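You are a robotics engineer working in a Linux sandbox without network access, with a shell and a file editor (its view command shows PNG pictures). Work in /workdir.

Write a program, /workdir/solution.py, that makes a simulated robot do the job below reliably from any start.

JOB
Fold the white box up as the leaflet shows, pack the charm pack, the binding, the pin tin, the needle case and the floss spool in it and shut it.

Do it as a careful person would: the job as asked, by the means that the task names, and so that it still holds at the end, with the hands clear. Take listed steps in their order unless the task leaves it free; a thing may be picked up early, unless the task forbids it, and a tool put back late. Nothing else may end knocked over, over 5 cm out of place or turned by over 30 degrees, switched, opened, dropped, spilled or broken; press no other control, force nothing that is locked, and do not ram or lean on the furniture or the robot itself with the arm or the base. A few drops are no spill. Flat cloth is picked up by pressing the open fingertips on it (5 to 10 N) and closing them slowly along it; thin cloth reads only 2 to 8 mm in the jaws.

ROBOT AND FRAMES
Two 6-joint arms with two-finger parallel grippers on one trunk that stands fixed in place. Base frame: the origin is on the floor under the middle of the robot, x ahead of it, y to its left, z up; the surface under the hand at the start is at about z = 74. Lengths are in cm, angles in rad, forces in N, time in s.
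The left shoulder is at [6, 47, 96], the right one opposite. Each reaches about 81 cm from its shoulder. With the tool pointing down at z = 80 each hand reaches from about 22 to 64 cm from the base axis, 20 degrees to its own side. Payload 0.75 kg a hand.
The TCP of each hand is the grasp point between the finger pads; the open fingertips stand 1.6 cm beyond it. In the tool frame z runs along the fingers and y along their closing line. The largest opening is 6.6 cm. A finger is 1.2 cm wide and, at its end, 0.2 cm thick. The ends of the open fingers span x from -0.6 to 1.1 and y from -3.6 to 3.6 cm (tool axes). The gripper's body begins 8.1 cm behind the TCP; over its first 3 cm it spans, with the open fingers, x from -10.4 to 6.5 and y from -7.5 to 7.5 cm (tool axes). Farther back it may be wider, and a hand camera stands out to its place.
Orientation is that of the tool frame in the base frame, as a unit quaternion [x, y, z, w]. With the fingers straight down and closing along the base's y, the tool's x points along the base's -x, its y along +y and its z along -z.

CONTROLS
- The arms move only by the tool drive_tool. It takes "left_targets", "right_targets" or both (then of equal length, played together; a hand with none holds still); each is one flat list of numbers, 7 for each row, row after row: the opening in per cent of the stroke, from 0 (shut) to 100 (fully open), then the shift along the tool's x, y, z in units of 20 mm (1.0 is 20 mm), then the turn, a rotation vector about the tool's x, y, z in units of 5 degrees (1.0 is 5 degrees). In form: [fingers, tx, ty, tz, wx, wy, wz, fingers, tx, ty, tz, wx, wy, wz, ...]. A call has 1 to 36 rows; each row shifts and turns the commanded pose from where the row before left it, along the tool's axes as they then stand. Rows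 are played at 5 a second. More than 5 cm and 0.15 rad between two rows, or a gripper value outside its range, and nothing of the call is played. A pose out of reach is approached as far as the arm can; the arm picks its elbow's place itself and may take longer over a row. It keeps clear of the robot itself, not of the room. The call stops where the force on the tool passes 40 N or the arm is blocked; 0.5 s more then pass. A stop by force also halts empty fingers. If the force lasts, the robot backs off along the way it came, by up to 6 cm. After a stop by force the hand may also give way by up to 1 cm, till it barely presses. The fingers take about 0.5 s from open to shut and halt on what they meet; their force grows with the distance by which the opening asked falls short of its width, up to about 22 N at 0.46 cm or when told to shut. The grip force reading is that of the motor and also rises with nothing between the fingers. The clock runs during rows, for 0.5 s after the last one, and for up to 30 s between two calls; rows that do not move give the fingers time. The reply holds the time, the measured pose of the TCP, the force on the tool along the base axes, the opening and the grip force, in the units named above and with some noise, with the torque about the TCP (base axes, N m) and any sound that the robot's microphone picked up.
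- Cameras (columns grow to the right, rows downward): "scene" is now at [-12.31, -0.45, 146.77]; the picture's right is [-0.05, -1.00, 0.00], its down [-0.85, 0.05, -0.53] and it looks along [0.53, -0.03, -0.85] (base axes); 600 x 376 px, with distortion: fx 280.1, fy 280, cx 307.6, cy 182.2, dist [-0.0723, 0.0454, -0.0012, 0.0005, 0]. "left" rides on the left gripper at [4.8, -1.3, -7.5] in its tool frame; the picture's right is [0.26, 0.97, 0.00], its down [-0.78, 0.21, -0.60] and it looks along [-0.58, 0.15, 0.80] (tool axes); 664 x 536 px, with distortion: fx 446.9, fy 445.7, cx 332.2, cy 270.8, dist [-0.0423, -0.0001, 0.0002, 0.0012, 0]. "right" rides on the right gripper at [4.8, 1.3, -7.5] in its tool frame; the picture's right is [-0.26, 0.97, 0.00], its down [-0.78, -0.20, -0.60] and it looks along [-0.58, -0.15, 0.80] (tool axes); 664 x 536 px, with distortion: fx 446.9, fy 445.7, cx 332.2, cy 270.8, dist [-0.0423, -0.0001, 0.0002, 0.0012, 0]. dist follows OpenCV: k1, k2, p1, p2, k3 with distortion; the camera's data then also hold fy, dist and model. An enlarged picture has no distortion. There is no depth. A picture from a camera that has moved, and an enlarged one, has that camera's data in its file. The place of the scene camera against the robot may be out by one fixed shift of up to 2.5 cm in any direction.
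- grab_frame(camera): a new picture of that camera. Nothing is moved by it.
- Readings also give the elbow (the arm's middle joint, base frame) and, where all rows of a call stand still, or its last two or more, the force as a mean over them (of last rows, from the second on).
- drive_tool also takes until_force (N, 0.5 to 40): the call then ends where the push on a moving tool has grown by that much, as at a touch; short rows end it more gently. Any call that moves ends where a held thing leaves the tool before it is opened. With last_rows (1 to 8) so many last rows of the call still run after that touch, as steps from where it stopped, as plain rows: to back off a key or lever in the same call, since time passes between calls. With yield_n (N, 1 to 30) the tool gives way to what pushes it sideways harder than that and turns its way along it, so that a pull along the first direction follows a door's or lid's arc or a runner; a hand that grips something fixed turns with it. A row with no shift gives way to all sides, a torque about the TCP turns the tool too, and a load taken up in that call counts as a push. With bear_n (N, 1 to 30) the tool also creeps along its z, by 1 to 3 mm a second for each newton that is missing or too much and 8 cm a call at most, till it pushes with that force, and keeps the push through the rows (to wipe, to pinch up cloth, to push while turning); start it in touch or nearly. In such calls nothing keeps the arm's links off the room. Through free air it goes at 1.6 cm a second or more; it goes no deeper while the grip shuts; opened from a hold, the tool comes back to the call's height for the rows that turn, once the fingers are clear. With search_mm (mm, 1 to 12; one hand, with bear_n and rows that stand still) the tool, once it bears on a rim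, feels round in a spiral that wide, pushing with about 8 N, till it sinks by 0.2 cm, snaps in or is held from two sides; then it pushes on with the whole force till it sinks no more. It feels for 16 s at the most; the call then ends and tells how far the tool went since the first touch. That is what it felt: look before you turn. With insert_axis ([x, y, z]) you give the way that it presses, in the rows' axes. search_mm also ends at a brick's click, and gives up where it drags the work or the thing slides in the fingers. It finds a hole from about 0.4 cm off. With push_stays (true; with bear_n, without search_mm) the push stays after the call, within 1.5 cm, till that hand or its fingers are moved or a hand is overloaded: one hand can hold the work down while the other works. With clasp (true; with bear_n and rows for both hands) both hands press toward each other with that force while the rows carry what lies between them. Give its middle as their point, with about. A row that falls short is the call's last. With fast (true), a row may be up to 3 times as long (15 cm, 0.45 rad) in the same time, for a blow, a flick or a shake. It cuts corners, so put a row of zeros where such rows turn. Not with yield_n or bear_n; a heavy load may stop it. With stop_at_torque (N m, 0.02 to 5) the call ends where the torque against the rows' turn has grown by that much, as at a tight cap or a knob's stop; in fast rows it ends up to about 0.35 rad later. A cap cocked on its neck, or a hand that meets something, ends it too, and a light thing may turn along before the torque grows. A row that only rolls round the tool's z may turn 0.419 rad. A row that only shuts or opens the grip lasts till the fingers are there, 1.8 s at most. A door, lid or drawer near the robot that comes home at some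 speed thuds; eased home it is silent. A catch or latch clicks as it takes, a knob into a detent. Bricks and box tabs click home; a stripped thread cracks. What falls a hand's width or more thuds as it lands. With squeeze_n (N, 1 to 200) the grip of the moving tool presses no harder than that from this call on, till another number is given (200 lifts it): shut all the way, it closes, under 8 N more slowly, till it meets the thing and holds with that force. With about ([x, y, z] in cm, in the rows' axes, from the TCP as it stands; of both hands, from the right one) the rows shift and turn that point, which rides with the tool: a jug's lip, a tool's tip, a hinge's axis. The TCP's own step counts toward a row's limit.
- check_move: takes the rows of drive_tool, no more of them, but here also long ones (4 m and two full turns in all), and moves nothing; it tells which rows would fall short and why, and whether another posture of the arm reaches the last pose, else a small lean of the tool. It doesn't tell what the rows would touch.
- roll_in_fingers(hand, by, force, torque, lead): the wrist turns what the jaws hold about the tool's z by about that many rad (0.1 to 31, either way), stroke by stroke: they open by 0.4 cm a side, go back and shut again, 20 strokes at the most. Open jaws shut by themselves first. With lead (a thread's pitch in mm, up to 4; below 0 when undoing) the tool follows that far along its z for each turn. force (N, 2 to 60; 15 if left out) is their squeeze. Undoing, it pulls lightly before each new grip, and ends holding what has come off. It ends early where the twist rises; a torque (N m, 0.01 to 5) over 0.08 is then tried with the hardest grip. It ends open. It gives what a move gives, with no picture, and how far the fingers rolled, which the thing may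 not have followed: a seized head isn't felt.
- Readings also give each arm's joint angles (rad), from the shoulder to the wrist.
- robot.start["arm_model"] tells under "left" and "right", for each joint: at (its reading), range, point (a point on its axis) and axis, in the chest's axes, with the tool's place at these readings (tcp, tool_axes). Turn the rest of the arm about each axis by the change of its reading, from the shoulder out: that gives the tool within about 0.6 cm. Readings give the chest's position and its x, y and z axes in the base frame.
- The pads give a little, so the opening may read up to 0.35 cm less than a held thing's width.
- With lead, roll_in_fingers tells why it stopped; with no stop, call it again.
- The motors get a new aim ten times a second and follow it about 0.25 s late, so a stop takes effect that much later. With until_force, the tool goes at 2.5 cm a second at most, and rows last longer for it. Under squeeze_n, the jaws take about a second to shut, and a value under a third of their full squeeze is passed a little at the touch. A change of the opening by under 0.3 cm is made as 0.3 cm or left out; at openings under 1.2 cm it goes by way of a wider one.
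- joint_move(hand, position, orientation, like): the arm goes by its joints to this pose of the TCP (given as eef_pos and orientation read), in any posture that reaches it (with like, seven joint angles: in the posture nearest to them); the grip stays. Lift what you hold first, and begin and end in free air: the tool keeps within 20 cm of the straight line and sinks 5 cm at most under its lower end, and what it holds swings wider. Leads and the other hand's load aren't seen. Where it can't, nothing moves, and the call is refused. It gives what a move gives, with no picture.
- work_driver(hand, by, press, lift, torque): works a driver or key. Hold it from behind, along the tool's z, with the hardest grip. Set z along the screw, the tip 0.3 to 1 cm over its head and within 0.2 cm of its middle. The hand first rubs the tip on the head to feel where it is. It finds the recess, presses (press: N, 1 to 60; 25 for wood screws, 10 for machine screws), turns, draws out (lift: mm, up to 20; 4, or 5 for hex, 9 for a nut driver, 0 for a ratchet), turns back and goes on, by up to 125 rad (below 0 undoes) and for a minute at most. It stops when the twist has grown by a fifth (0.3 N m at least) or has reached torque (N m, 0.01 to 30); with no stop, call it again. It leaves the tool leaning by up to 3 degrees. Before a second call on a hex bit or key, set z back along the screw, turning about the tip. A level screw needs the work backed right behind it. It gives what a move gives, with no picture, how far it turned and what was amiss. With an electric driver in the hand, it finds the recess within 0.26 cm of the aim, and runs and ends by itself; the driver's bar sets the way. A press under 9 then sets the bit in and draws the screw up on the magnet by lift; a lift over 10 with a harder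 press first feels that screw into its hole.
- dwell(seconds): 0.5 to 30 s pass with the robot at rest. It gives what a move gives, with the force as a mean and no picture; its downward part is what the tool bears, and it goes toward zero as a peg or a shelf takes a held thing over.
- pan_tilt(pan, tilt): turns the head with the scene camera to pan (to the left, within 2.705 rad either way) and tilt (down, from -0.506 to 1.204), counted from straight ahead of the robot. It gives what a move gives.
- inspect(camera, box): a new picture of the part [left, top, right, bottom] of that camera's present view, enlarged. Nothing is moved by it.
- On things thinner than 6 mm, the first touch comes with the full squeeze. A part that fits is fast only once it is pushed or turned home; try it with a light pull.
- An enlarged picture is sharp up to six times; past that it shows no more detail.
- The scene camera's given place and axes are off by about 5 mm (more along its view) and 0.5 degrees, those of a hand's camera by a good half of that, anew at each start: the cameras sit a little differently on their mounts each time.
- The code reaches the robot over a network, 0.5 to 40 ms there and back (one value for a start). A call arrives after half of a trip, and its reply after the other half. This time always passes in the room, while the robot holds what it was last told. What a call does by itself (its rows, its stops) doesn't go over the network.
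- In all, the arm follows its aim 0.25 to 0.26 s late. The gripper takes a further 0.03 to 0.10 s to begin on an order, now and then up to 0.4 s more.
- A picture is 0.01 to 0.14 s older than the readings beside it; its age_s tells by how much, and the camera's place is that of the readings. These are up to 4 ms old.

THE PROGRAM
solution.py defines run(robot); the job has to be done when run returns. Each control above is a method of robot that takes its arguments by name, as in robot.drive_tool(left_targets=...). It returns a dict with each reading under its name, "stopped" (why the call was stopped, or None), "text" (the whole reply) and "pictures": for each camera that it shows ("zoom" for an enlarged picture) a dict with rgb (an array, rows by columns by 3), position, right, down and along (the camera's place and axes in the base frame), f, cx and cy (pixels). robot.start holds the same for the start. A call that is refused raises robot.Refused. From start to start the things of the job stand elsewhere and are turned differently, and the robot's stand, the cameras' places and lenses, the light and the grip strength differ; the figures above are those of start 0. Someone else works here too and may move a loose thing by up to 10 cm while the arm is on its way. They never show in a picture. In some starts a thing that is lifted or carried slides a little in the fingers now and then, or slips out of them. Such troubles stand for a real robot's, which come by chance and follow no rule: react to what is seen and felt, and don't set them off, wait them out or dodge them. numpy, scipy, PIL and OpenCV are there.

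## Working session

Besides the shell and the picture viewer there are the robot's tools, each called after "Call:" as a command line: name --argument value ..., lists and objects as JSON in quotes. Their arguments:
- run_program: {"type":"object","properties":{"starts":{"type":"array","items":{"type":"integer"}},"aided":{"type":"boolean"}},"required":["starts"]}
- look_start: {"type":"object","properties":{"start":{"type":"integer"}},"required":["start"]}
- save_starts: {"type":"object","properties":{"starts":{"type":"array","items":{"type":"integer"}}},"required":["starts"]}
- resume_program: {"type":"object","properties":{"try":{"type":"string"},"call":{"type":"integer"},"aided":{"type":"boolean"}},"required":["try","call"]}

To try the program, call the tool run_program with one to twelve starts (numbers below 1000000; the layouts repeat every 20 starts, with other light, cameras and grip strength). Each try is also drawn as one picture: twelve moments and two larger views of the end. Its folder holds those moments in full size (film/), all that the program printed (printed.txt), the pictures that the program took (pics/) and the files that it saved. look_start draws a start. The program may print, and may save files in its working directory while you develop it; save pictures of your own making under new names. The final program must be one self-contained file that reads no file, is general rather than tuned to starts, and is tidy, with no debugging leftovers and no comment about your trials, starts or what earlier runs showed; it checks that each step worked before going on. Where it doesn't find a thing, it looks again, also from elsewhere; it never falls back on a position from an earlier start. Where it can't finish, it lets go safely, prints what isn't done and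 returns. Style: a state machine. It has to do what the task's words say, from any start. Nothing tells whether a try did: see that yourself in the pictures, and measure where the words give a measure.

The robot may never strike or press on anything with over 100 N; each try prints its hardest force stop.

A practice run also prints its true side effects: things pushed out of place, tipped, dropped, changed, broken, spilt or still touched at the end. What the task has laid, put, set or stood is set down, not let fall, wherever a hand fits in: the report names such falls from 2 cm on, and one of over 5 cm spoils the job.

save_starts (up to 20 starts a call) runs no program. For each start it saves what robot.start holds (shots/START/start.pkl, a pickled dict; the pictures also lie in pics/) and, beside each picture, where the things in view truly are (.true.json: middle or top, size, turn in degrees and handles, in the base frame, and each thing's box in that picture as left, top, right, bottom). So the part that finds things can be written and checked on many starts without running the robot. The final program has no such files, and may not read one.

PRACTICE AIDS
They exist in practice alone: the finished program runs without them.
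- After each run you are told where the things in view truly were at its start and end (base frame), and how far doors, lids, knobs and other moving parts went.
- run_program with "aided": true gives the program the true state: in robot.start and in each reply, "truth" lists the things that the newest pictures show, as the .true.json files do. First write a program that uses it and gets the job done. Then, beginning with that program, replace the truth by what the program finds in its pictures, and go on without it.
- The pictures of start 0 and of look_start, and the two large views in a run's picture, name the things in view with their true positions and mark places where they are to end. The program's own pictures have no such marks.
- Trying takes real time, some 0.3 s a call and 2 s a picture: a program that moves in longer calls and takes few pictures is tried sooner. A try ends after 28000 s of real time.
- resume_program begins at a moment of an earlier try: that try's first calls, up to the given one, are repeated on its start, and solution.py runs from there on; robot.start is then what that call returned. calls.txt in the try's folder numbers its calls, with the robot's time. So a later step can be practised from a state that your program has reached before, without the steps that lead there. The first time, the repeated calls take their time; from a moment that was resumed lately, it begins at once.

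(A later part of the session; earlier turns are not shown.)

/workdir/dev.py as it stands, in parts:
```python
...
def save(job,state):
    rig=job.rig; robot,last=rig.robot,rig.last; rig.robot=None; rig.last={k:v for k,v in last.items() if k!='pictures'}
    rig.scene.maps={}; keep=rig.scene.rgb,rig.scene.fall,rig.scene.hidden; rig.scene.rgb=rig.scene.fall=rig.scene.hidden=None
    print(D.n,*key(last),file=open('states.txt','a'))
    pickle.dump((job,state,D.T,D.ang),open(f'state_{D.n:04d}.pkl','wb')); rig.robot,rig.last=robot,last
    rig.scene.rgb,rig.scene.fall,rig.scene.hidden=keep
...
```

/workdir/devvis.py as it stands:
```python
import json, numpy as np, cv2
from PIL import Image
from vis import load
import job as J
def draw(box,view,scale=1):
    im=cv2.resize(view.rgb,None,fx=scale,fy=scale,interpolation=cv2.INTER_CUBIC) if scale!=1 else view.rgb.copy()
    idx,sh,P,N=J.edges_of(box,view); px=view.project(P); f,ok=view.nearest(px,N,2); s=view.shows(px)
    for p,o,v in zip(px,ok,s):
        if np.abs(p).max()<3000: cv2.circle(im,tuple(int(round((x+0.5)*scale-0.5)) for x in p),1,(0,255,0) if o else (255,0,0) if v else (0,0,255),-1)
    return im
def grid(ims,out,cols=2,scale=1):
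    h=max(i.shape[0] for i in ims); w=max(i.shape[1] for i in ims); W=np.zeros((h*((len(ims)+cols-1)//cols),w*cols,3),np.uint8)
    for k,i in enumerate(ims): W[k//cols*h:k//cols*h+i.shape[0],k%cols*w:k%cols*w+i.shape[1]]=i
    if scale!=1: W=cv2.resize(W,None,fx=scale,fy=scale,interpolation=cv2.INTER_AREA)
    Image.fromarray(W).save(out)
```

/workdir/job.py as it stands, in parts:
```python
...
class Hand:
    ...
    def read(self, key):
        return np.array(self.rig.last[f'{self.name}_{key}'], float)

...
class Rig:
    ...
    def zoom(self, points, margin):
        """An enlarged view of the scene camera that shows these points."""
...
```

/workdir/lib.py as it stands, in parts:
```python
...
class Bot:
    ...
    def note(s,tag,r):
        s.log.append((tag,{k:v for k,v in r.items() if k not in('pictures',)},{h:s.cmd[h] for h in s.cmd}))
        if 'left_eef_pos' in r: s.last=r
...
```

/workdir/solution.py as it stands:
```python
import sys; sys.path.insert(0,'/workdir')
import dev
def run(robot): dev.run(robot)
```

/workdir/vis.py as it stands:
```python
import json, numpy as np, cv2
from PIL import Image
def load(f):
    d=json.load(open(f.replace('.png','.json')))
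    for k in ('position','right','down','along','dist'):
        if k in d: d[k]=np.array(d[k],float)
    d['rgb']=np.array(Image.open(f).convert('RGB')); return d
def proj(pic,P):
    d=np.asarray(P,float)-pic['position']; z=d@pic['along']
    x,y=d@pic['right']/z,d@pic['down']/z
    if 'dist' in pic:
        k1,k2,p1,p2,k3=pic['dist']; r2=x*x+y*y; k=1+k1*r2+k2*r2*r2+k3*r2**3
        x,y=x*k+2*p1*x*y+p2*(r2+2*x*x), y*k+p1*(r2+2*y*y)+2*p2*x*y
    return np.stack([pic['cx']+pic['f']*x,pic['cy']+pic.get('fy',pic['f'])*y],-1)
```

```bash
cd /workdir && cp -r src src_079 && python3 show.py 079 | cut -c1-420 | sed 's/\[needl[^#]*bindi\[[^]]*\]\]//g' | grep -v '^pack'
```

```text
##### 079_start0
find_blank: @0 E-2.5,-1.1,-0.7
fold_sides: @34 Ls16(-1) E-0.1,0.5,1.0 @45 Ls32(-1)^69 @55 Ls70(+0)^137 @69 [bent 164 first 146 radius 2.7] LB-4(+0) LF-4(+0) Ls83(-1)^143 @92 [bent 162 first 146 radius 3.1] @115 mv [bent 163 first 147 radius 3.2] LB-31(+0)^-9 LF-30(-1)^-9 Ls93(-1)^156 @146 mv Ls90(-1) Rs10(-1) @164 Rs19(-2)^53 @175 Rs34(-5)^73 @185 Rs71(+2)^136 @200 !204F [bent 153 first 143 radius 3.0] RB-17(+0)^-8 RF-17(+0)^-8 Rs89(+1)^150 @224
fold_front_ears: @224 mv LF86(+1)^147 @248 RF85(+1)^148 Rs86(+1) @267
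raise_front: @267 Iw14(+0)^39 @278 mv Rs89(+1) Fw51(+1)^91 Iw18(+4)^36 @301
lock_front: @301 mv click, click Fw89(-1) Iw100(+0)^110 LF90(-2) RF90(-2)
fold_back_ears: @336 mv LB84(+0)^142 @360 RB88(+0)^149 @378
fold_lid_flaps: @378 Tk16(+1)^43 @389 Tk36(+1)^78 @401 Tk59(+1)^120 @416 mv LW21(-2)^51 @433 LW41(-2)^84 @444 LW95(-2)^159 @458 mv RW7(+0) @476 RW21(-1)^50 @487 RW39(-7)^83 @497 !508F RW81(-1)^153 @512 [bent 164 first 153 radius 2.7] RW99(+0)^169 @536
raise_back: @536 mv Tk58(+6) Bw5(-1)^26 Lid13(+2)^35 E0.1,0.8,0.9 Bw48(+3)^86 LB87(+0) Lid49(-4)^82 RW99(+2) E0.1,0.5,0.9
shut: @656 [over] [caged] [backed] [short 0.68 tips [ 0.2 -5.7  9.1] [ 0.1 -8.9  7.2]] [short 0.21 tips [ 0.2 -5.6  9. ] [ 0.2 -8.4  7. ]] [short 0.28 tips [ 0.2 -5.7  9. ] [ 0.2 -8.5  7. ]] [short 0.34 tips [ 0.2 -5.7  9. ] [ 0.2 -8.6  7. ]] [lowered [ 0.2 -6.2  7.8] [ 0.2 -8.7  5.5]] [[ 0.5 -6.2  7. ] [ 0.5 -8.8  5.6]] [[ 0.5 -6.1  6.6] [ 0.5 -9.3  5.8]] [[ 0.1 -5.7  6.4] [  0.1 -11.4   5.9]] [[-0.1 -5.8  4.7] [ -0
== END None 685
##### 079_start2
find_blank: @0 E-0.2,1.2,0.7
fold_sides: @34 E0.2,0.2,1.0 @44 Ls10(-1) @54 !61F Ls18(-1)^45 @66 Ls34(-1)^72 @76 LB-5(+0) LF-6(+0) Ls85(-1)^142 @92 [bent 164 first 146 radius 3.1] @115 mv [bent 164 first 148 radius 3.2] LB-36(+0)^-13 LF-36(-1)^-13 Ls94(-1)^158 @145 mv Ls89(-1) Rs7(-1) @164 Rs18(-2)^50 @175 Rs32(-4)^69 @187 Rs71(+2)^136 @205 [bent 153 first 144 radius 2.9] Rs83(+1)^141 @232 mv [bent 157 first 147 radius 3.0] RB-15(+0)^-4 RF-15(+0)
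fold_front_ears: @264 mv LF86(+1)^147 @289 RF88(+1)^149 @310
raise_front: @310 Iw13(-1)^40 @323 Fw51(+1)^90 Iw16(+1)^32 @338
lock_front: @338 mv click, click Fw90(+2) Iw100(+0)^110 LF90(-3) RF90(-2)
fold_back_ears: @375 mv IK388 LB85(+1)^145 @401 RB88(+0)^149 @420
fold_lid_flaps: @420 Tk13(-1)^41 @431 Tk35(+0)^74 @445 Tk60(+2)^122 @458 LW20(-2)^47 @469 LW39(-2)^83 @481 LW93(-2)^156 @497 mv RW7(+0) @517 RW19(-2)^48 @529 RW38(-8)^79 @539 RW81(+1)^150 @553 [bent 164 first 155 radius 2.8] !572F RW100(+0)^171 @577
raise_back: @577 mv RB87(+4) Tk61(+8) E0.4,0.6,1.4 Bw6(-1)^28 Lid11(+1)^32 Bw50(+10)^89 Lid47(-10)^79 RW100(+5) Tk61(+2)^76
shut: @700 [over] [caged] [backed] [short 0.46 tips [-0.2 -5.3 10. ] [-0.2 -8.4  8.1]] [short 0.05 tips [-0.2 -5.3 10. ] [-0.2 -8.   8. ]] [lowered [-0.2 -5.4  8.9] [-0.2 -7.9  6.6]] [[ 0.  -5.6  7.7] [-0.  -8.3  6.3]] [[ 0.1 -5.3  7.3] [ 0.1 -8.5  6.6]] [[-0.2 -5.   7.2] [ -0.3 -10.8   6.5]] [[-0.4 -5.   6.1] [ -0.3 -11.    5.4]] [pressed [-0.5 -5.6  5.2]] Bw87(+6) LB90(+4) Lid91(+2) Tk88(-25)^102
== END None 726
##### 079_start4
find_blank: @0 E1.2,0.5,0.4
fold_sides: @34 E0.1,-0.1,-0.2 @45 Ls14(-1)^39 @55 Ls27(-1)^62 @66 Ls38(+0)^80 @76 Ls82(-1)^139 @90 mv [bent 162 first 146 radius 3.2] LB-38(-1)^-6 LF-37(+0)^-6 Ls95(-1)^159 @120 mv Ls90(-1) Rs8(-1) @138 Rs17(-1)^49 @150 Rs31(-4)^68 @161 Rs40(+10)^84 @173 mv Rs83(+2)^140 @196 [bent 158 first 144 radius 3.0] @220 mv [bent 165 first 145 radius 3.0] RB-40(-2)^-3 RF-40(+0)^-3 Rs96(+1)^161 @251
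fold_front_ears: @251 mv Rs92(+1) LF87(+0)^148 Ls88(-1) @276 RF86(+1)^148 Rs89(+1) @297
raise_front: @297 Iw14(-2)^40 @309 mv Fw51(+0)^91 Iw17(+3)^34 @334
lock_front: @334 mv click, click Fw89(+2) Iw100(+0) LF90(-3) RF90(-2)
fold_back_ears: @366 mv IK378 LB87(+2)^147 @391 RB86(+1)^147 @410
fold_lid_flaps: @410 Tk14(-15)^42 E0.3,0.7,-0.3 @421 Fw89(-4) Tk21(-11)^56 E0.2,0.3,-0.5 @433 mv Tk21(-4) Tk38(+0)^80 @451 Tk71(+2)^120 @465 LW21(-2)^43 @476 LW38(-2)^79 @489 LW81(-1)^157 @502 [bent 164 first 160 radius 3.0] LW99(-1)^168 @526 mv E0.2,0.0,0.0 RW10(+0) @544 RW20(-1)^49 @555 RW36(-3)^74 @568 !576F !578F RW78(+1)^152 @582 [bent 160 first 151 radius 2.8] !601F RW97(+0)^171 @605
raise_back: @605 mv Bw5(-3)^25 Lid12(+4)^34 Bw51(+1)^90 Lid45(+0)^76 Tk72(+2) E0.1,0.5,-0.2
shut: @737 [over] [caged] [backed] [short 0.54 tips [ 0.2 -5.3  9.7] [ 0.2 -8.5  7.7]] [short 0.12 tips [ 0.2 -5.3  9.7] [ 0.2 -8.1  7.7]] [lowered [ 0.2 -5.6  8.6] [ 0.2 -8.1  6.2]] [[ 0.4 -5.7  7.4] [ 0.4 -8.4  6. ]] [[ 0.4 -5.4  7.1] [ 0.4 -8.6  6.3]] [[ 0.2 -5.2  7. ] [  0.2 -10.8   6.3]] [[-0.  -5.4  5.2] [ -0.  -11.3   4.6]] [pressed [-0.  -5.8  4.8]] Bw88(+7) LB90(-3) Lid93(-4) RB90(+1) Tk87(-13)^104
== END None 764
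##### 079_start5
find_blank: @0 E-2.3,0.4,0.0
fold_sides: @34 Ls14(-1)^40 E-0.1,0.3,0.7 @44 Ls28(-1)^62 @55 Ls38(+0)^81 @67 Ls69(-1)^138 @80 [bent 153 first 141 radius 2.5] LB-14(+0) LF-14(+0) Ls89(-2)^148 @104 mv Rs5(-1) @128 Rs16(-2)^48 @139 Rs28(-4)^65 @151 mv !167H !168H !169H Rs61(+5)^118 @174 [bent 157 first 139 radius 2.6] RB-27(+0)^-3 RF-26(+0)^-3 Rs92(+1)^155 @197
fold_front_ears: @197 mv Rs89(+2) LF86(+0)^147 @223 RF87(+1)^149 @242
raise_front: @242 Iw12(-3) @254 Iw21(-3)^52 @266 mv Rs90(+2) Fw50(+0)^90 Iw22(+2)^40 @289
lock_front: @289 mv click, click Fw90(-4) Iw101(-1) LF90(-3) RF90(-2) E0.1,0.5,0.0
fold_back_ears: @327 mv E0.3,1.1,0.8 LB85(-83)^145 @355 LB102(+3)^172 E0.0,0.3,0.8 @373 RB87(+1)^148 @390
fold_lid_flaps: @390 Tk12(-1)^42 @402 !408F Tk14(-14) E0.2,0.9,0.8 @413 Tk21(-11)^56 E0.1,0.6,0.2 @425 mv Tk21(-4) Tk37(-1)^79 @445 Tk58(+4)^118 E0.0,0.3,0.9 @459 LW21(-2)^31 @469 LW39(-2)^81 E0.3,1.2,0.1 @482 LW94(-2)^158 E0.1,0.4,0.5 @496 mv RW5(+0) @516 RW9(+0) @528 RW20(-1)^49 @541 RW38(-9)^79 @552 RW70(+2)^140 @565 [bent 163 first 147 radius 2.7] RW100(+0)^172 @588
raise_back: @588 mv E0.1,0.7,0.5 Bw12(-6)^40 Lid-1(+6)^15 E0.0,0.3,0.7 @613 Bw51(+1)^92 LB88(+14)^101 Lid46(+1)^77 Tk59(+1)^71 E0.1,0.8,0.6
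shut: @728 [over] [caged] [backed] [short 0.68 tips [ 0.2 -5.5  9.5] [ 0.2 -8.8  7.6]] [short 0.16 tips [ 0.2 -5.4  9.5] [ 0.2 -8.3  7.5]] [short 0.18 tips [ 0.2 -5.5  9.5] [ 0.2 -8.3  7.5]] [short 0.28 tips [ 0.2 -5.6  9.5] [ 0.2 -8.4  7.5]] [lowered [ 0.1 -6.1  8.5] [ 0.1 -8.6  6.1]] [[ 0.3 -6.2  7.5] [ 0.3 -8.7  6.1]] [[ 0.2 -5.9  7.1] [ 0.1 -9.1  6.3]] [[ 0.  -5.8  6.9] [  0.  -11.4   6.3]] [[-0.1 -5.8  5.7] [ -0
== END None 756
```

View /workdir/runs/079_start2/film.png

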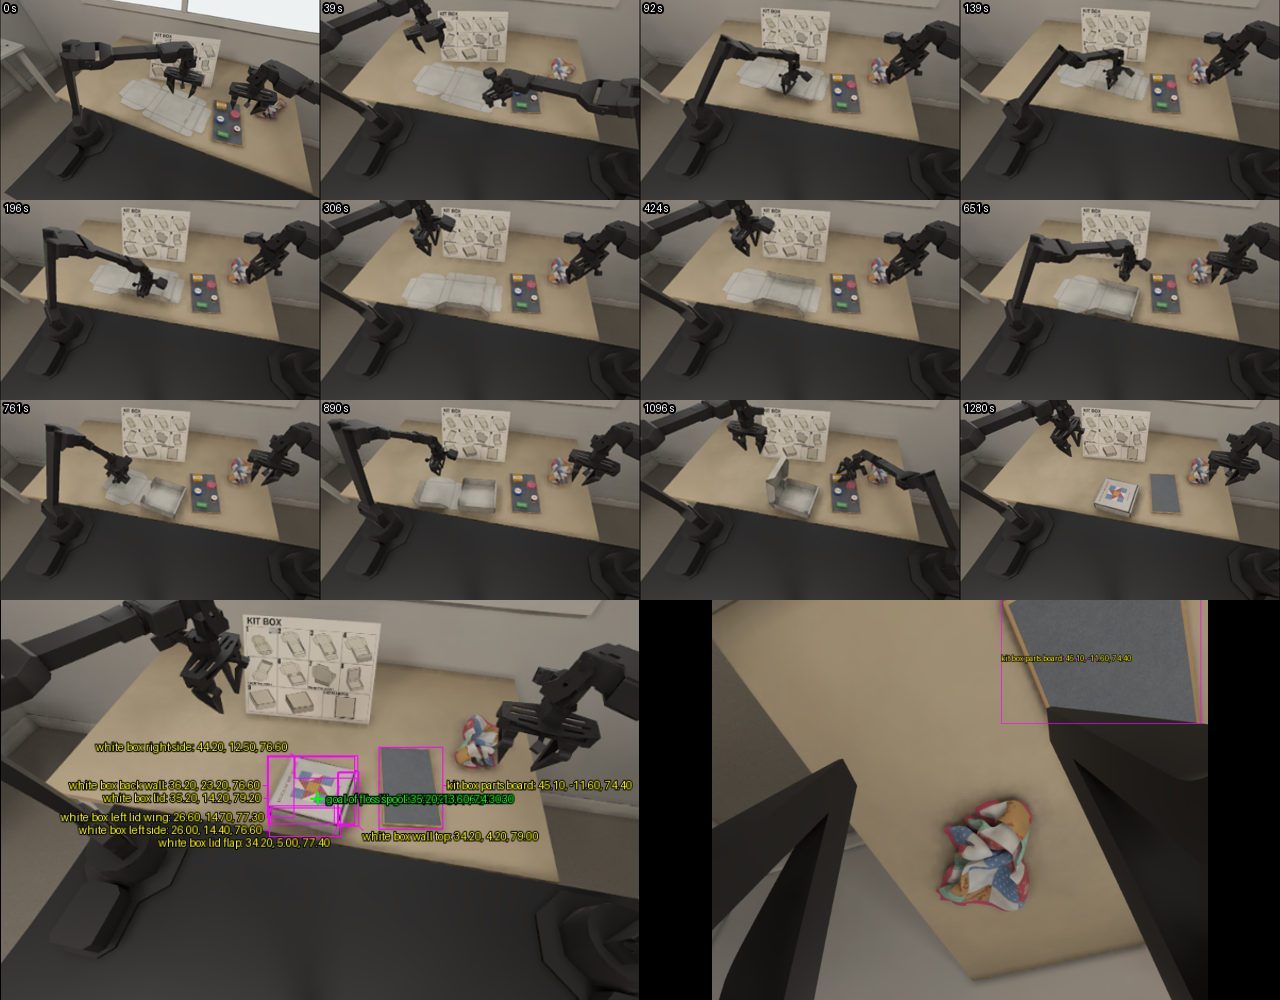

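```bash
cd /workdir && ls runs | head -8; ls v | grep -i leaf; ls runs/00[1-3]*/pics | head -30
```

```text
002_start0
003_start0
004_start0
004_start3
004_start6
005_start0
006_start0
007_start0
runs/002_start0/pics:
000_left.json
000_left.png
000_right.json
000_right.png
000_scene.json
000_scene.png
004_scene.json
004_scene.png
005_zoom.json
005_zoom.png
006_zoom.json
006_zoom.png
007_zoom.json
007_zoom.png
008_zoom.json
008_zoom.png
010_left.json
010_left.png
011_zoom.json
011_zoom.png
013_left.json
013_left.png
014_scene.json
014_scene.png

runs/003_start0/pics:
000_left.json
000_left.png
000_right.json
```

```bash
cd /workdir && python3 - <<'EOF'
from PIL import Image
ims=[Image.open(f'runs/002_start0/pics/{n}.png') for n in ('005_zoom','010_left','011_zoom')]
print([i.size for i in ims])
W=Image.new('RGB',(1270,536))
W.paste(ims[0],(0,0)); W.paste(ims[1],(604,0)); W.save('v/leaf.png')
EOF
```

```text
[(600, 377), (664, 536), (664, 536)]
```

View /workdir/v/leaf.png

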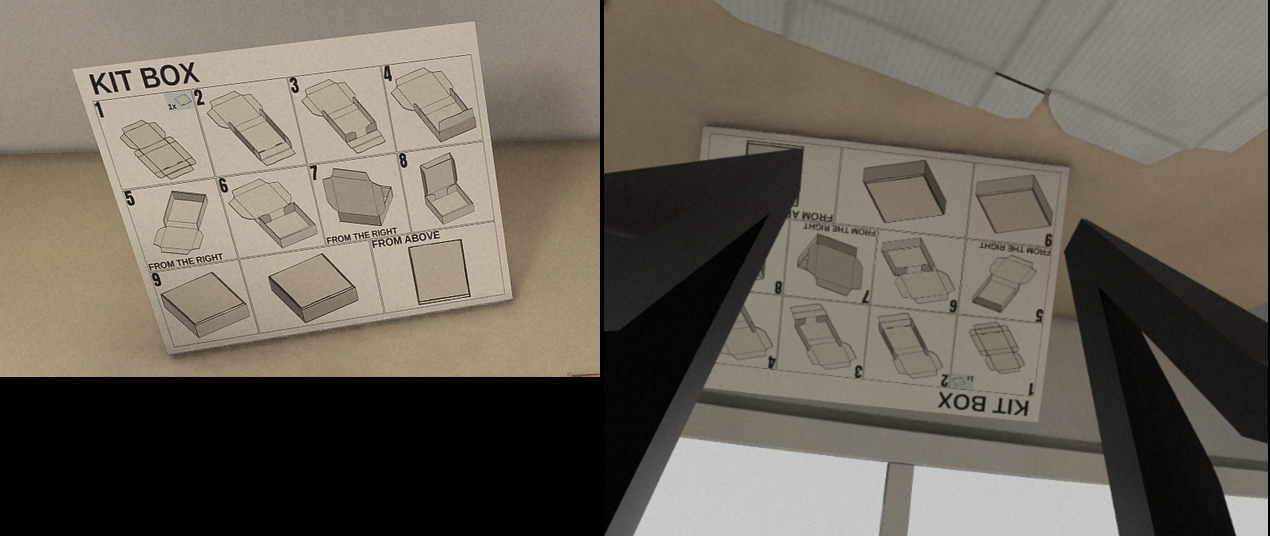

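```bash
cd /workdir && cat > build.py <<'EOF'
import glob
text=''.join(open(f).read() for f in sorted(glob.glob('/workdir/src/[a-z]_*.py')))
open('/workdir/job.py','w').write(text)
open('/workdir/final.py','w').write(''.join(l for l in text.splitlines(True) if 'rig.note(' not in l))
EOF
python3 build.py && python3 -c "import final" && cp final.py solution.py && cp final.py fallback_080.py
```

```text
(no output)
```

Call:
run_program --starts '[107,108,109]'

```text
start 107: the program ran to its end; ended at 1273 s after 715 calls; force stops 4, the hardest at 40 N; side effects: none; picture: runs/080_start107/film.png
truly, at the start (base frame, cm): white box middle [43.0, 21.7, 74.1], turned 7.0 degrees; charm pack middle [52.0, -8.3, 75.7], turned -85.0 degrees; white box inside top [43.0, 21.9, 74.3], turned 7.0 degrees; binding middle [47.2, -15.9, 75.9], turned -89.0 degrees; pin tin middle [42.0, -8.0, 75.7], turned -89.0 degrees; needle case middle [33.1, -9.7, 75.6], turned -95.0 degrees; floss spool middle [37.7, -16.6, 76.0], turned -89.0 degrees; white box left side middle [31.5, 20.3, 74.1], turned to 0.0 degrees (shut 90.0, open 0.0); white box left front ear middle [33.1, 8.1, 74.1], turned to -0.0 degrees (shut 90.0, open 0.0); white box front wall middle [44.5, 9.7, 74.1], turned to -0.0 degrees (shut 90.0, open 0.0); white box wall top middle [44.8, 7.0, 74.1], turned to -0.0 degrees (shut 90.0, open 0.0); kit box parts board middle [43.1, -12.0, 74.4], turned -89.0 degrees; white box inner wall middle [45.2, 4.3, 74.1], turned to 0.0 degrees (shut 90.0, open 0.0); white box left back ear middle [30.0, 32.2, 74.1], turned to 0.0 degrees (shut 90.0, open 0.0); white box back wall middle [41.5, 33.7, 74.1], turned to -0.0 degrees (shut 90.0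, open 0.0); white box right side middle [54.5, 23.2, 74.1], turned to 0.0 degrees (shut 90.0, open 0.0)
truly, at the end (base frame, cm): white box middle [38.5, 12.8, 74.2], turned -15.0 degrees; charm pack middle [52.0, -8.3, 75.7], turned -85.0 degrees; white box inside top [38.6, 13.0, 74.3], turned -15.0 degrees; binding middle [47.2, -15.9, 75.9], turned -89.0 degrees; pin tin middle [42.0, -8.0, 75.7], turned -89.0 degrees; needle case middle [33.1, -9.7, 75.6], turned -95.0 degrees; floss spool middle [37.7, -16.6, 76.0], turned -89.0 degrees; white box left back ear middle [34.5, 23.0, 76.6], turned to 101.4 degrees (shut 90.0, open 0.0); white box left lid wing middle [34.7, 38.7, 74.5], turned to 12.0 degrees (shut 90.0, open 0.0); white box back wall middle [41.7, 24.5, 74.2], turned to -0.0 degrees (shut 90.0, open 0.0); white box lid middle [44.8, 35.6, 74.1], turned to 0.0 degrees (shut 90.0, open 0.0); white box right back ear middle [47.2, 20.2, 76.5], turned to 86.8 degrees (shut 90.0, open 0.0); white box left side middle [29.6, 15.3, 76.6], turned to 88.7 degrees (shut 90.0, open 0.0); kit box parts board middle [43.1, -12.0, 74.4], turned -89.0 degrees; white box lid flap middle [47.5, 45.4, 75.8], turned to 56.9 degrees (shut 90.0, open 0.0); white box right lid wing middle [55.1, 33.1, 74.2], turned to 1.4 degrees (shut 90.0, open 0.0)
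truly, parts that move: white box left side turns from 90 (shut) to 0 (open) degrees: 0 at the start, 0 to 157.2 on the way, 88.7 at the end; white box left front ear turns from 90 (shut) to 0 (open) degrees: -0 at the start, -62.1 to 148.4 on the way, 89.6 at the end; white box front wall turns from 90 (shut) to 0 (open) degrees: -0 at the start, -1.3 to 90.6 on the way, 89.5 at the end; white box wall top turns from 90 (shut) to 0 (open) degrees: -0 at the start, -1.2 to 97.4 on the way, 78.8 at the end; white box inner wall turns from 90 (shut) to 0 (open) degrees: 0 at the start, -0.1 to 109.9 on the way, 100.2 at the end; white box left back ear turns from 90 (shut) to 0 (open) degrees: 0 at the start, -62.6 to 172 on the way, 101.4 at the end; white box back wall turns from 90 (shut) to 0 (open) degrees: -0 at the start, -0.9 to 0.9 on the way, -0 at the end; white box right side turns from 90 (shut) to 0 (open) degrees: 0 at the start, 0 to 148.2 on the way, 90.4 at the end
Not done, from the step fold_lid_flaps on: could not fold the left wing

start 108: the program ran to its end; ended at 1213 s after 697 calls; force stops 4, the hardest at 40 N; side effects: none; picture: runs/080_start108/film.png
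truly, at the start (base frame, cm): white box middle [45.5, 19.2, 74.1], turned -12.0 degrees; charm pack middle [51.7, -8.6, 75.7], turned -84.0 degrees; white box inside top [45.5, 19.4, 74.3], turned -12.0 degrees; binding middle [46.9, -16.3, 75.9], turned -88.0 degrees; pin tin middle [41.6, -8.5, 75.7], turned -88.0 degrees; needle case middle [32.7, -10.3, 75.6], turned -94.0 degrees; floss spool middle [37.4, -17.1, 76.0], turned -88.0 degrees; kit box parts board middle [42.8, -12.4, 74.4], turned -88.0 degrees; white box left front ear middle [31.6, 9.7, 74.1], turned to -0.0 degrees (shut 90.0, open 0.0); white box left side middle [34.2, 21.7, 74.1], turned to 0.0 degrees (shut 90.0, open 0.0); white box front wall middle [42.9, 7.4, 74.1], turned to -0.0 degrees (shut 90.0, open 0.0); white box wall top middle [42.3, 4.8, 74.1], turned to -0.0 degrees (shut 90.0, open 0.0); white box inner wall middle [41.8, 2.1, 74.1], turned to 0.0 degrees (shut 90.0, open 0.0); doll quilt middle [64.1, -33.2, 75.9], its own corners [[61.7, -37.5, 74.1], [55.2, -32.1, 74.1], [77.2, -33.3, 74.1], [72.4, -44.7, 74.1]], 26% lying open; white box left back ear middle [36.8, 33.4, 74.1], turned to 0.0 degrees (shut 90.0, open 0.0); white box right front ear middle [54.2, 4.8, 74.1], turned to -0.0 degrees (shut 90.0, open 0.0)
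truly, at the end (base frame, cm): white box middle [39.7, 12.8, 74.2], turned -16.0 degrees; charm pack middle [51.7, -8.6, 75.7], turned -84.0 degrees; white box inside top [39.7, 13.0, 74.3], turned -16.0 degrees; binding middle [46.9, -16.3, 75.9], turned -88.0 degrees; pin tin middle [41.6, -8.5, 75.7], turned -88.0 degrees; needle case middle [32.7, -10.3, 75.6], turned -94.0 degrees; floss spool middle [37.4, -17.1, 76.0], turned -88.0 degrees; white box left back ear middle [35.9, 23.8, 76.6], turned to 85.2 degrees (shut 90.0, open 0.0); white box left lid wing middle [36.0, 38.7, 74.6], turned to 13.2 degrees (shut 90.0, open 0.0); white box back wall middle [42.9, 24.5, 74.1], turned to -0.0 degrees (shut 90.0, open 0.0); white box lid middle [46.0, 35.6, 74.1], turned to 0.0 degrees (shut 90.0, open 0.0); white box right back ear middle [48.4, 20.2, 76.5], turned to 86.7 degrees (shut 90.0, open 0.0); kit box parts board middle [42.8, -12.4, 74.4], turned -88.0 degrees; white box left side middle [30.8, 15.3, 76.6], turned to 88.7 degrees (shut 90.0, open 0.0); white box lid flap middle [48.6, 45.0, 76.0], turned to 70.8 degrees (shut 90.0, open 0.0); white box right lid wing middle [56.3, 33.0, 74.2], turned to 1.4 degrees (shut 90.0, open 0.0)
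truly, parts that move: white box left front ear turns from 90 (shut) to 0 (open) degrees: -0 at the start, -21.5 to 147.7 on the way, 89.6 at the end; white box left side turns from 90 (shut) to 0 (open) degrees: 0 at the start, 0 to 145.3 on the way, 88.7 at the end; white box front wall turns from 90 (shut) to 0 (open) degrees: -0 at the start, -2.4 to 90.6 on the way, 89.5 at the end; white box wall top turns from 90 (shut) to 0 (open) degrees: -0 at the start, -1 to 97.5 on the way, 78.9 at the end; white box inner wall turns from 90 (shut) to 0 (open) degrees: 0 at the start, -0.1 to 109.4 on the way, 100.1 at the end; white box left back ear turns from 90 (shut) to 0 (open) degrees: 0 at the start, -21.9 to 146.3 on the way, 85.2 at the end; white box right front ear turns from 90 (shut) to 0 (open) degrees: -0 at the start, -60.6 to 147.2 on the way, 89.6 at the end; white box back wall turns from 90 (shut) to 0 (open) degrees: -0 at the start, -1.4 to 1.1 on the way, -0 at the end
Not done, from the step fold_lid_flaps on: could not fold the left wing

start 109: the program ran to its end; ended at 1251 s after 672 calls; force stops 4, the hardest at 42 N; side effects: none; picture: runs/080_start109/film.png
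truly, at the start (base frame, cm): white box middle [42.2, 22.7, 74.1], turned 17.0 degrees; charm pack middle [51.5, -7.5, 75.7], turned -81.0 degrees; white box inside top [42.1, 22.8, 74.3], turned 17.0 degrees; binding middle [47.1, -15.4, 75.9], turned -85.0 degrees; pin tin middle [41.5, -7.9, 75.7], turned -85.0 degrees; needle case middle [32.6, -10.1, 75.6], turned -91.0 degrees; floss spool middle [37.7, -16.7, 76.0], turned -85.0 degrees; kit box parts board middle [42.8, -11.8, 74.4], turned -85.0 degrees; white box left side middle [31.1, 19.2, 74.1], turned to 0.0 degrees (shut 90.0, open 0.0); white box left front ear middle [34.8, 7.5, 74.1], turned to -0.0 degrees (shut 90.0, open 0.0); white box front wall middle [45.8, 11.1, 74.1], turned to -0.0 degrees (shut 90.0, open 0.0); white box left back ear middle [27.6, 30.7, 74.1], turned to 0.0 degrees (shut 90.0, open 0.0); white box back wall middle [38.6, 34.2, 74.1], turned to -0.0 degrees (shut 90.0, open 0.0); white box wall top middle [46.6, 8.5, 74.1], turned to -0.0 degrees (shut 90.0, open 0.0); white box inner wall middle [47.4, 5.9, 74.1], turned to 0.0 degrees (shut 90.0, open 0.0); white box right side middle [53.2, 26.1, 74.1], turned to 0.0 degrees (shut 90.0, open 0.0)
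truly, at the end (base frame, cm): white box middle [34.2, 12.3, 74.1], turned -6.0 degrees; charm pack middle [31.2, 15.4, 75.2], turned -98.0 degrees; white box inside top [34.3, 12.5, 74.3], turned -6.0 degrees; pin tin middle [29.8, 9.4, 75.2], turned -84.0 degrees; needle case middle [39.2, 8.2, 75.1], turned -97.0 degrees; floss spool middle [34.7, 8.0, 75.5], turned -85.0 degrees; white box back wall middle [35.3, 22.0, 76.6], turned to 87.5 degrees (shut 90.0, open 0.0); white box left back ear middle [28.8, 22.3, 76.6], turned to 89.4 degrees (shut 90.0, open 0.0); white box lid middle [34.3, 13.0, 78.7], turned to 94.0 degrees (shut 90.0, open 0.0); kit box parts board middle [42.8, -11.8, 74.4], turned -85.0 degrees; white box left lid wing middle [25.6, 13.6, 76.8], turned to 90.2 degrees (shut 90.0, open 0.0); white box right lid wing middle [42.9, 11.9, 76.8], turned to 91.7 degrees (shut 90.0, open 0.0); white box left side middle [25.1, 13.3, 76.6], turned to 89.5 degrees (shut 90.0, open 0.0); white box right side middle [43.4, 11.4, 76.6], turned to 89.5 degrees (shut 90.0, open 0.0); white box wall top middle [33.3, 3.0, 79.0], turned to 78.7 degrees (shut 90.0, open 0.0); white box front wall middle [33.2, 2.7, 76.6], turned to 89.5 degrees (shut 90.0, open 0.0)
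truly, parts that move: white box left side turns from 90 (shut) to 0 (open) degrees: 0 at the start, 0 to 147.1 on the way, 89.5 at the end; white box left front ear turns from 90 (shut) to 0 (open) degrees: -0 at the start, -27.1 to 148 on the way, 89.6 at the end; white box front wall turns from 90 (shut) to 0 (open) degrees: -0 at the start, -3.5 to 90.7 on the way, 89.5 at the end; white box left back ear turns from 90 (shut) to 0 (open) degrees: 0 at the start, -27.4 to 142.1 on the way, 89.4 at the end; white box back wall turns from 90 (shut) to 0 (open) degrees: -0 at the start, -0.8 to 89.8 on the way, 87.5 at the end; white box wall top turns from 90 (shut) to 0 (open) degrees: -0 at the start, -0.2 to 97.4 on the way, 78.7 at the end; white box inner wall turns from 90 (shut) to 0 (open) degrees: 0 at the start, -0.1 to 110.6 on the way, 100.3 at the end; white box right side turns from 90 (shut) to 0 (open) degrees: 0 at the start, 0 to 143.2 on the way, 89.5 at the end
The box is folded, packed and shut.
```

```bash
cd /workdir && python3 - <<'EOF'
import glob,numpy as np
from PIL import Image
from devvis import grid
ims=[]
for r in ('107','108'):
    f=sorted(glob.glob(f'runs/080_start{r}/pics/*zoom.png')); print([x[-12:-9] for x in f[-22:]])
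    ims+=[np.array(Image.open(x).convert('RGB')) for x in (f[-17],f[-14],f[-1])]
grid(ims,'v/g.png',3,0.75)
EOF
tail -32 runs/080_start107/calls.txt | cut -c1-200
```

```text
['423', '433', '444', '454', '466', '480', '491', '504', '531', '538', '565', '592', '601', '628', '654', '662', '688', '696', '712', '739', '746', '773']
['395', '415', '427', '438', '455', '467', '479', '489', '497', '509', '536', '563', '571', '598', '625', '632', '659', '666', '693', '719', '726', '753']
684 1221.5 s drive_tool
685 1223.3 s drive_tool
686 1226.0 s drive_tool
687 1226.0 s inspect
688 1232.5 s drive_tool
689 1233.5 s drive_tool
690 1234.8 s drive_tool
691 1236.5 s drive_tool
692 1237.2 s drive_tool
693 1238.0 s drive_tool
694 1238.7 s drive_tool
695 1240.0 s drive_tool
696 1241.1 s drive_tool
697 1242.3 s drive_tool
698 1243.8 s drive_tool
699 1245.7 s drive_tool
700 1247.6 s drive_tool
701 1249.6 s drive_tool
702 1251.5 s drive_tool
703 1253.4 s drive_tool
704 1255.4 s drive_tool
705 1257.3 s drive_tool
706 1259.2 s drive_tool
707 1261.2 s drive_tool
708 1263.5 s drive_tool
709 1266.0 s drive_tool
710 1267.8 s drive_tool
711 1269.1 s drive_tool
712 1271.2 s drive_tool
713 1271.2 s inspect
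714 1272.4 s drive_tool
715 1273.1 s drive_tool
```

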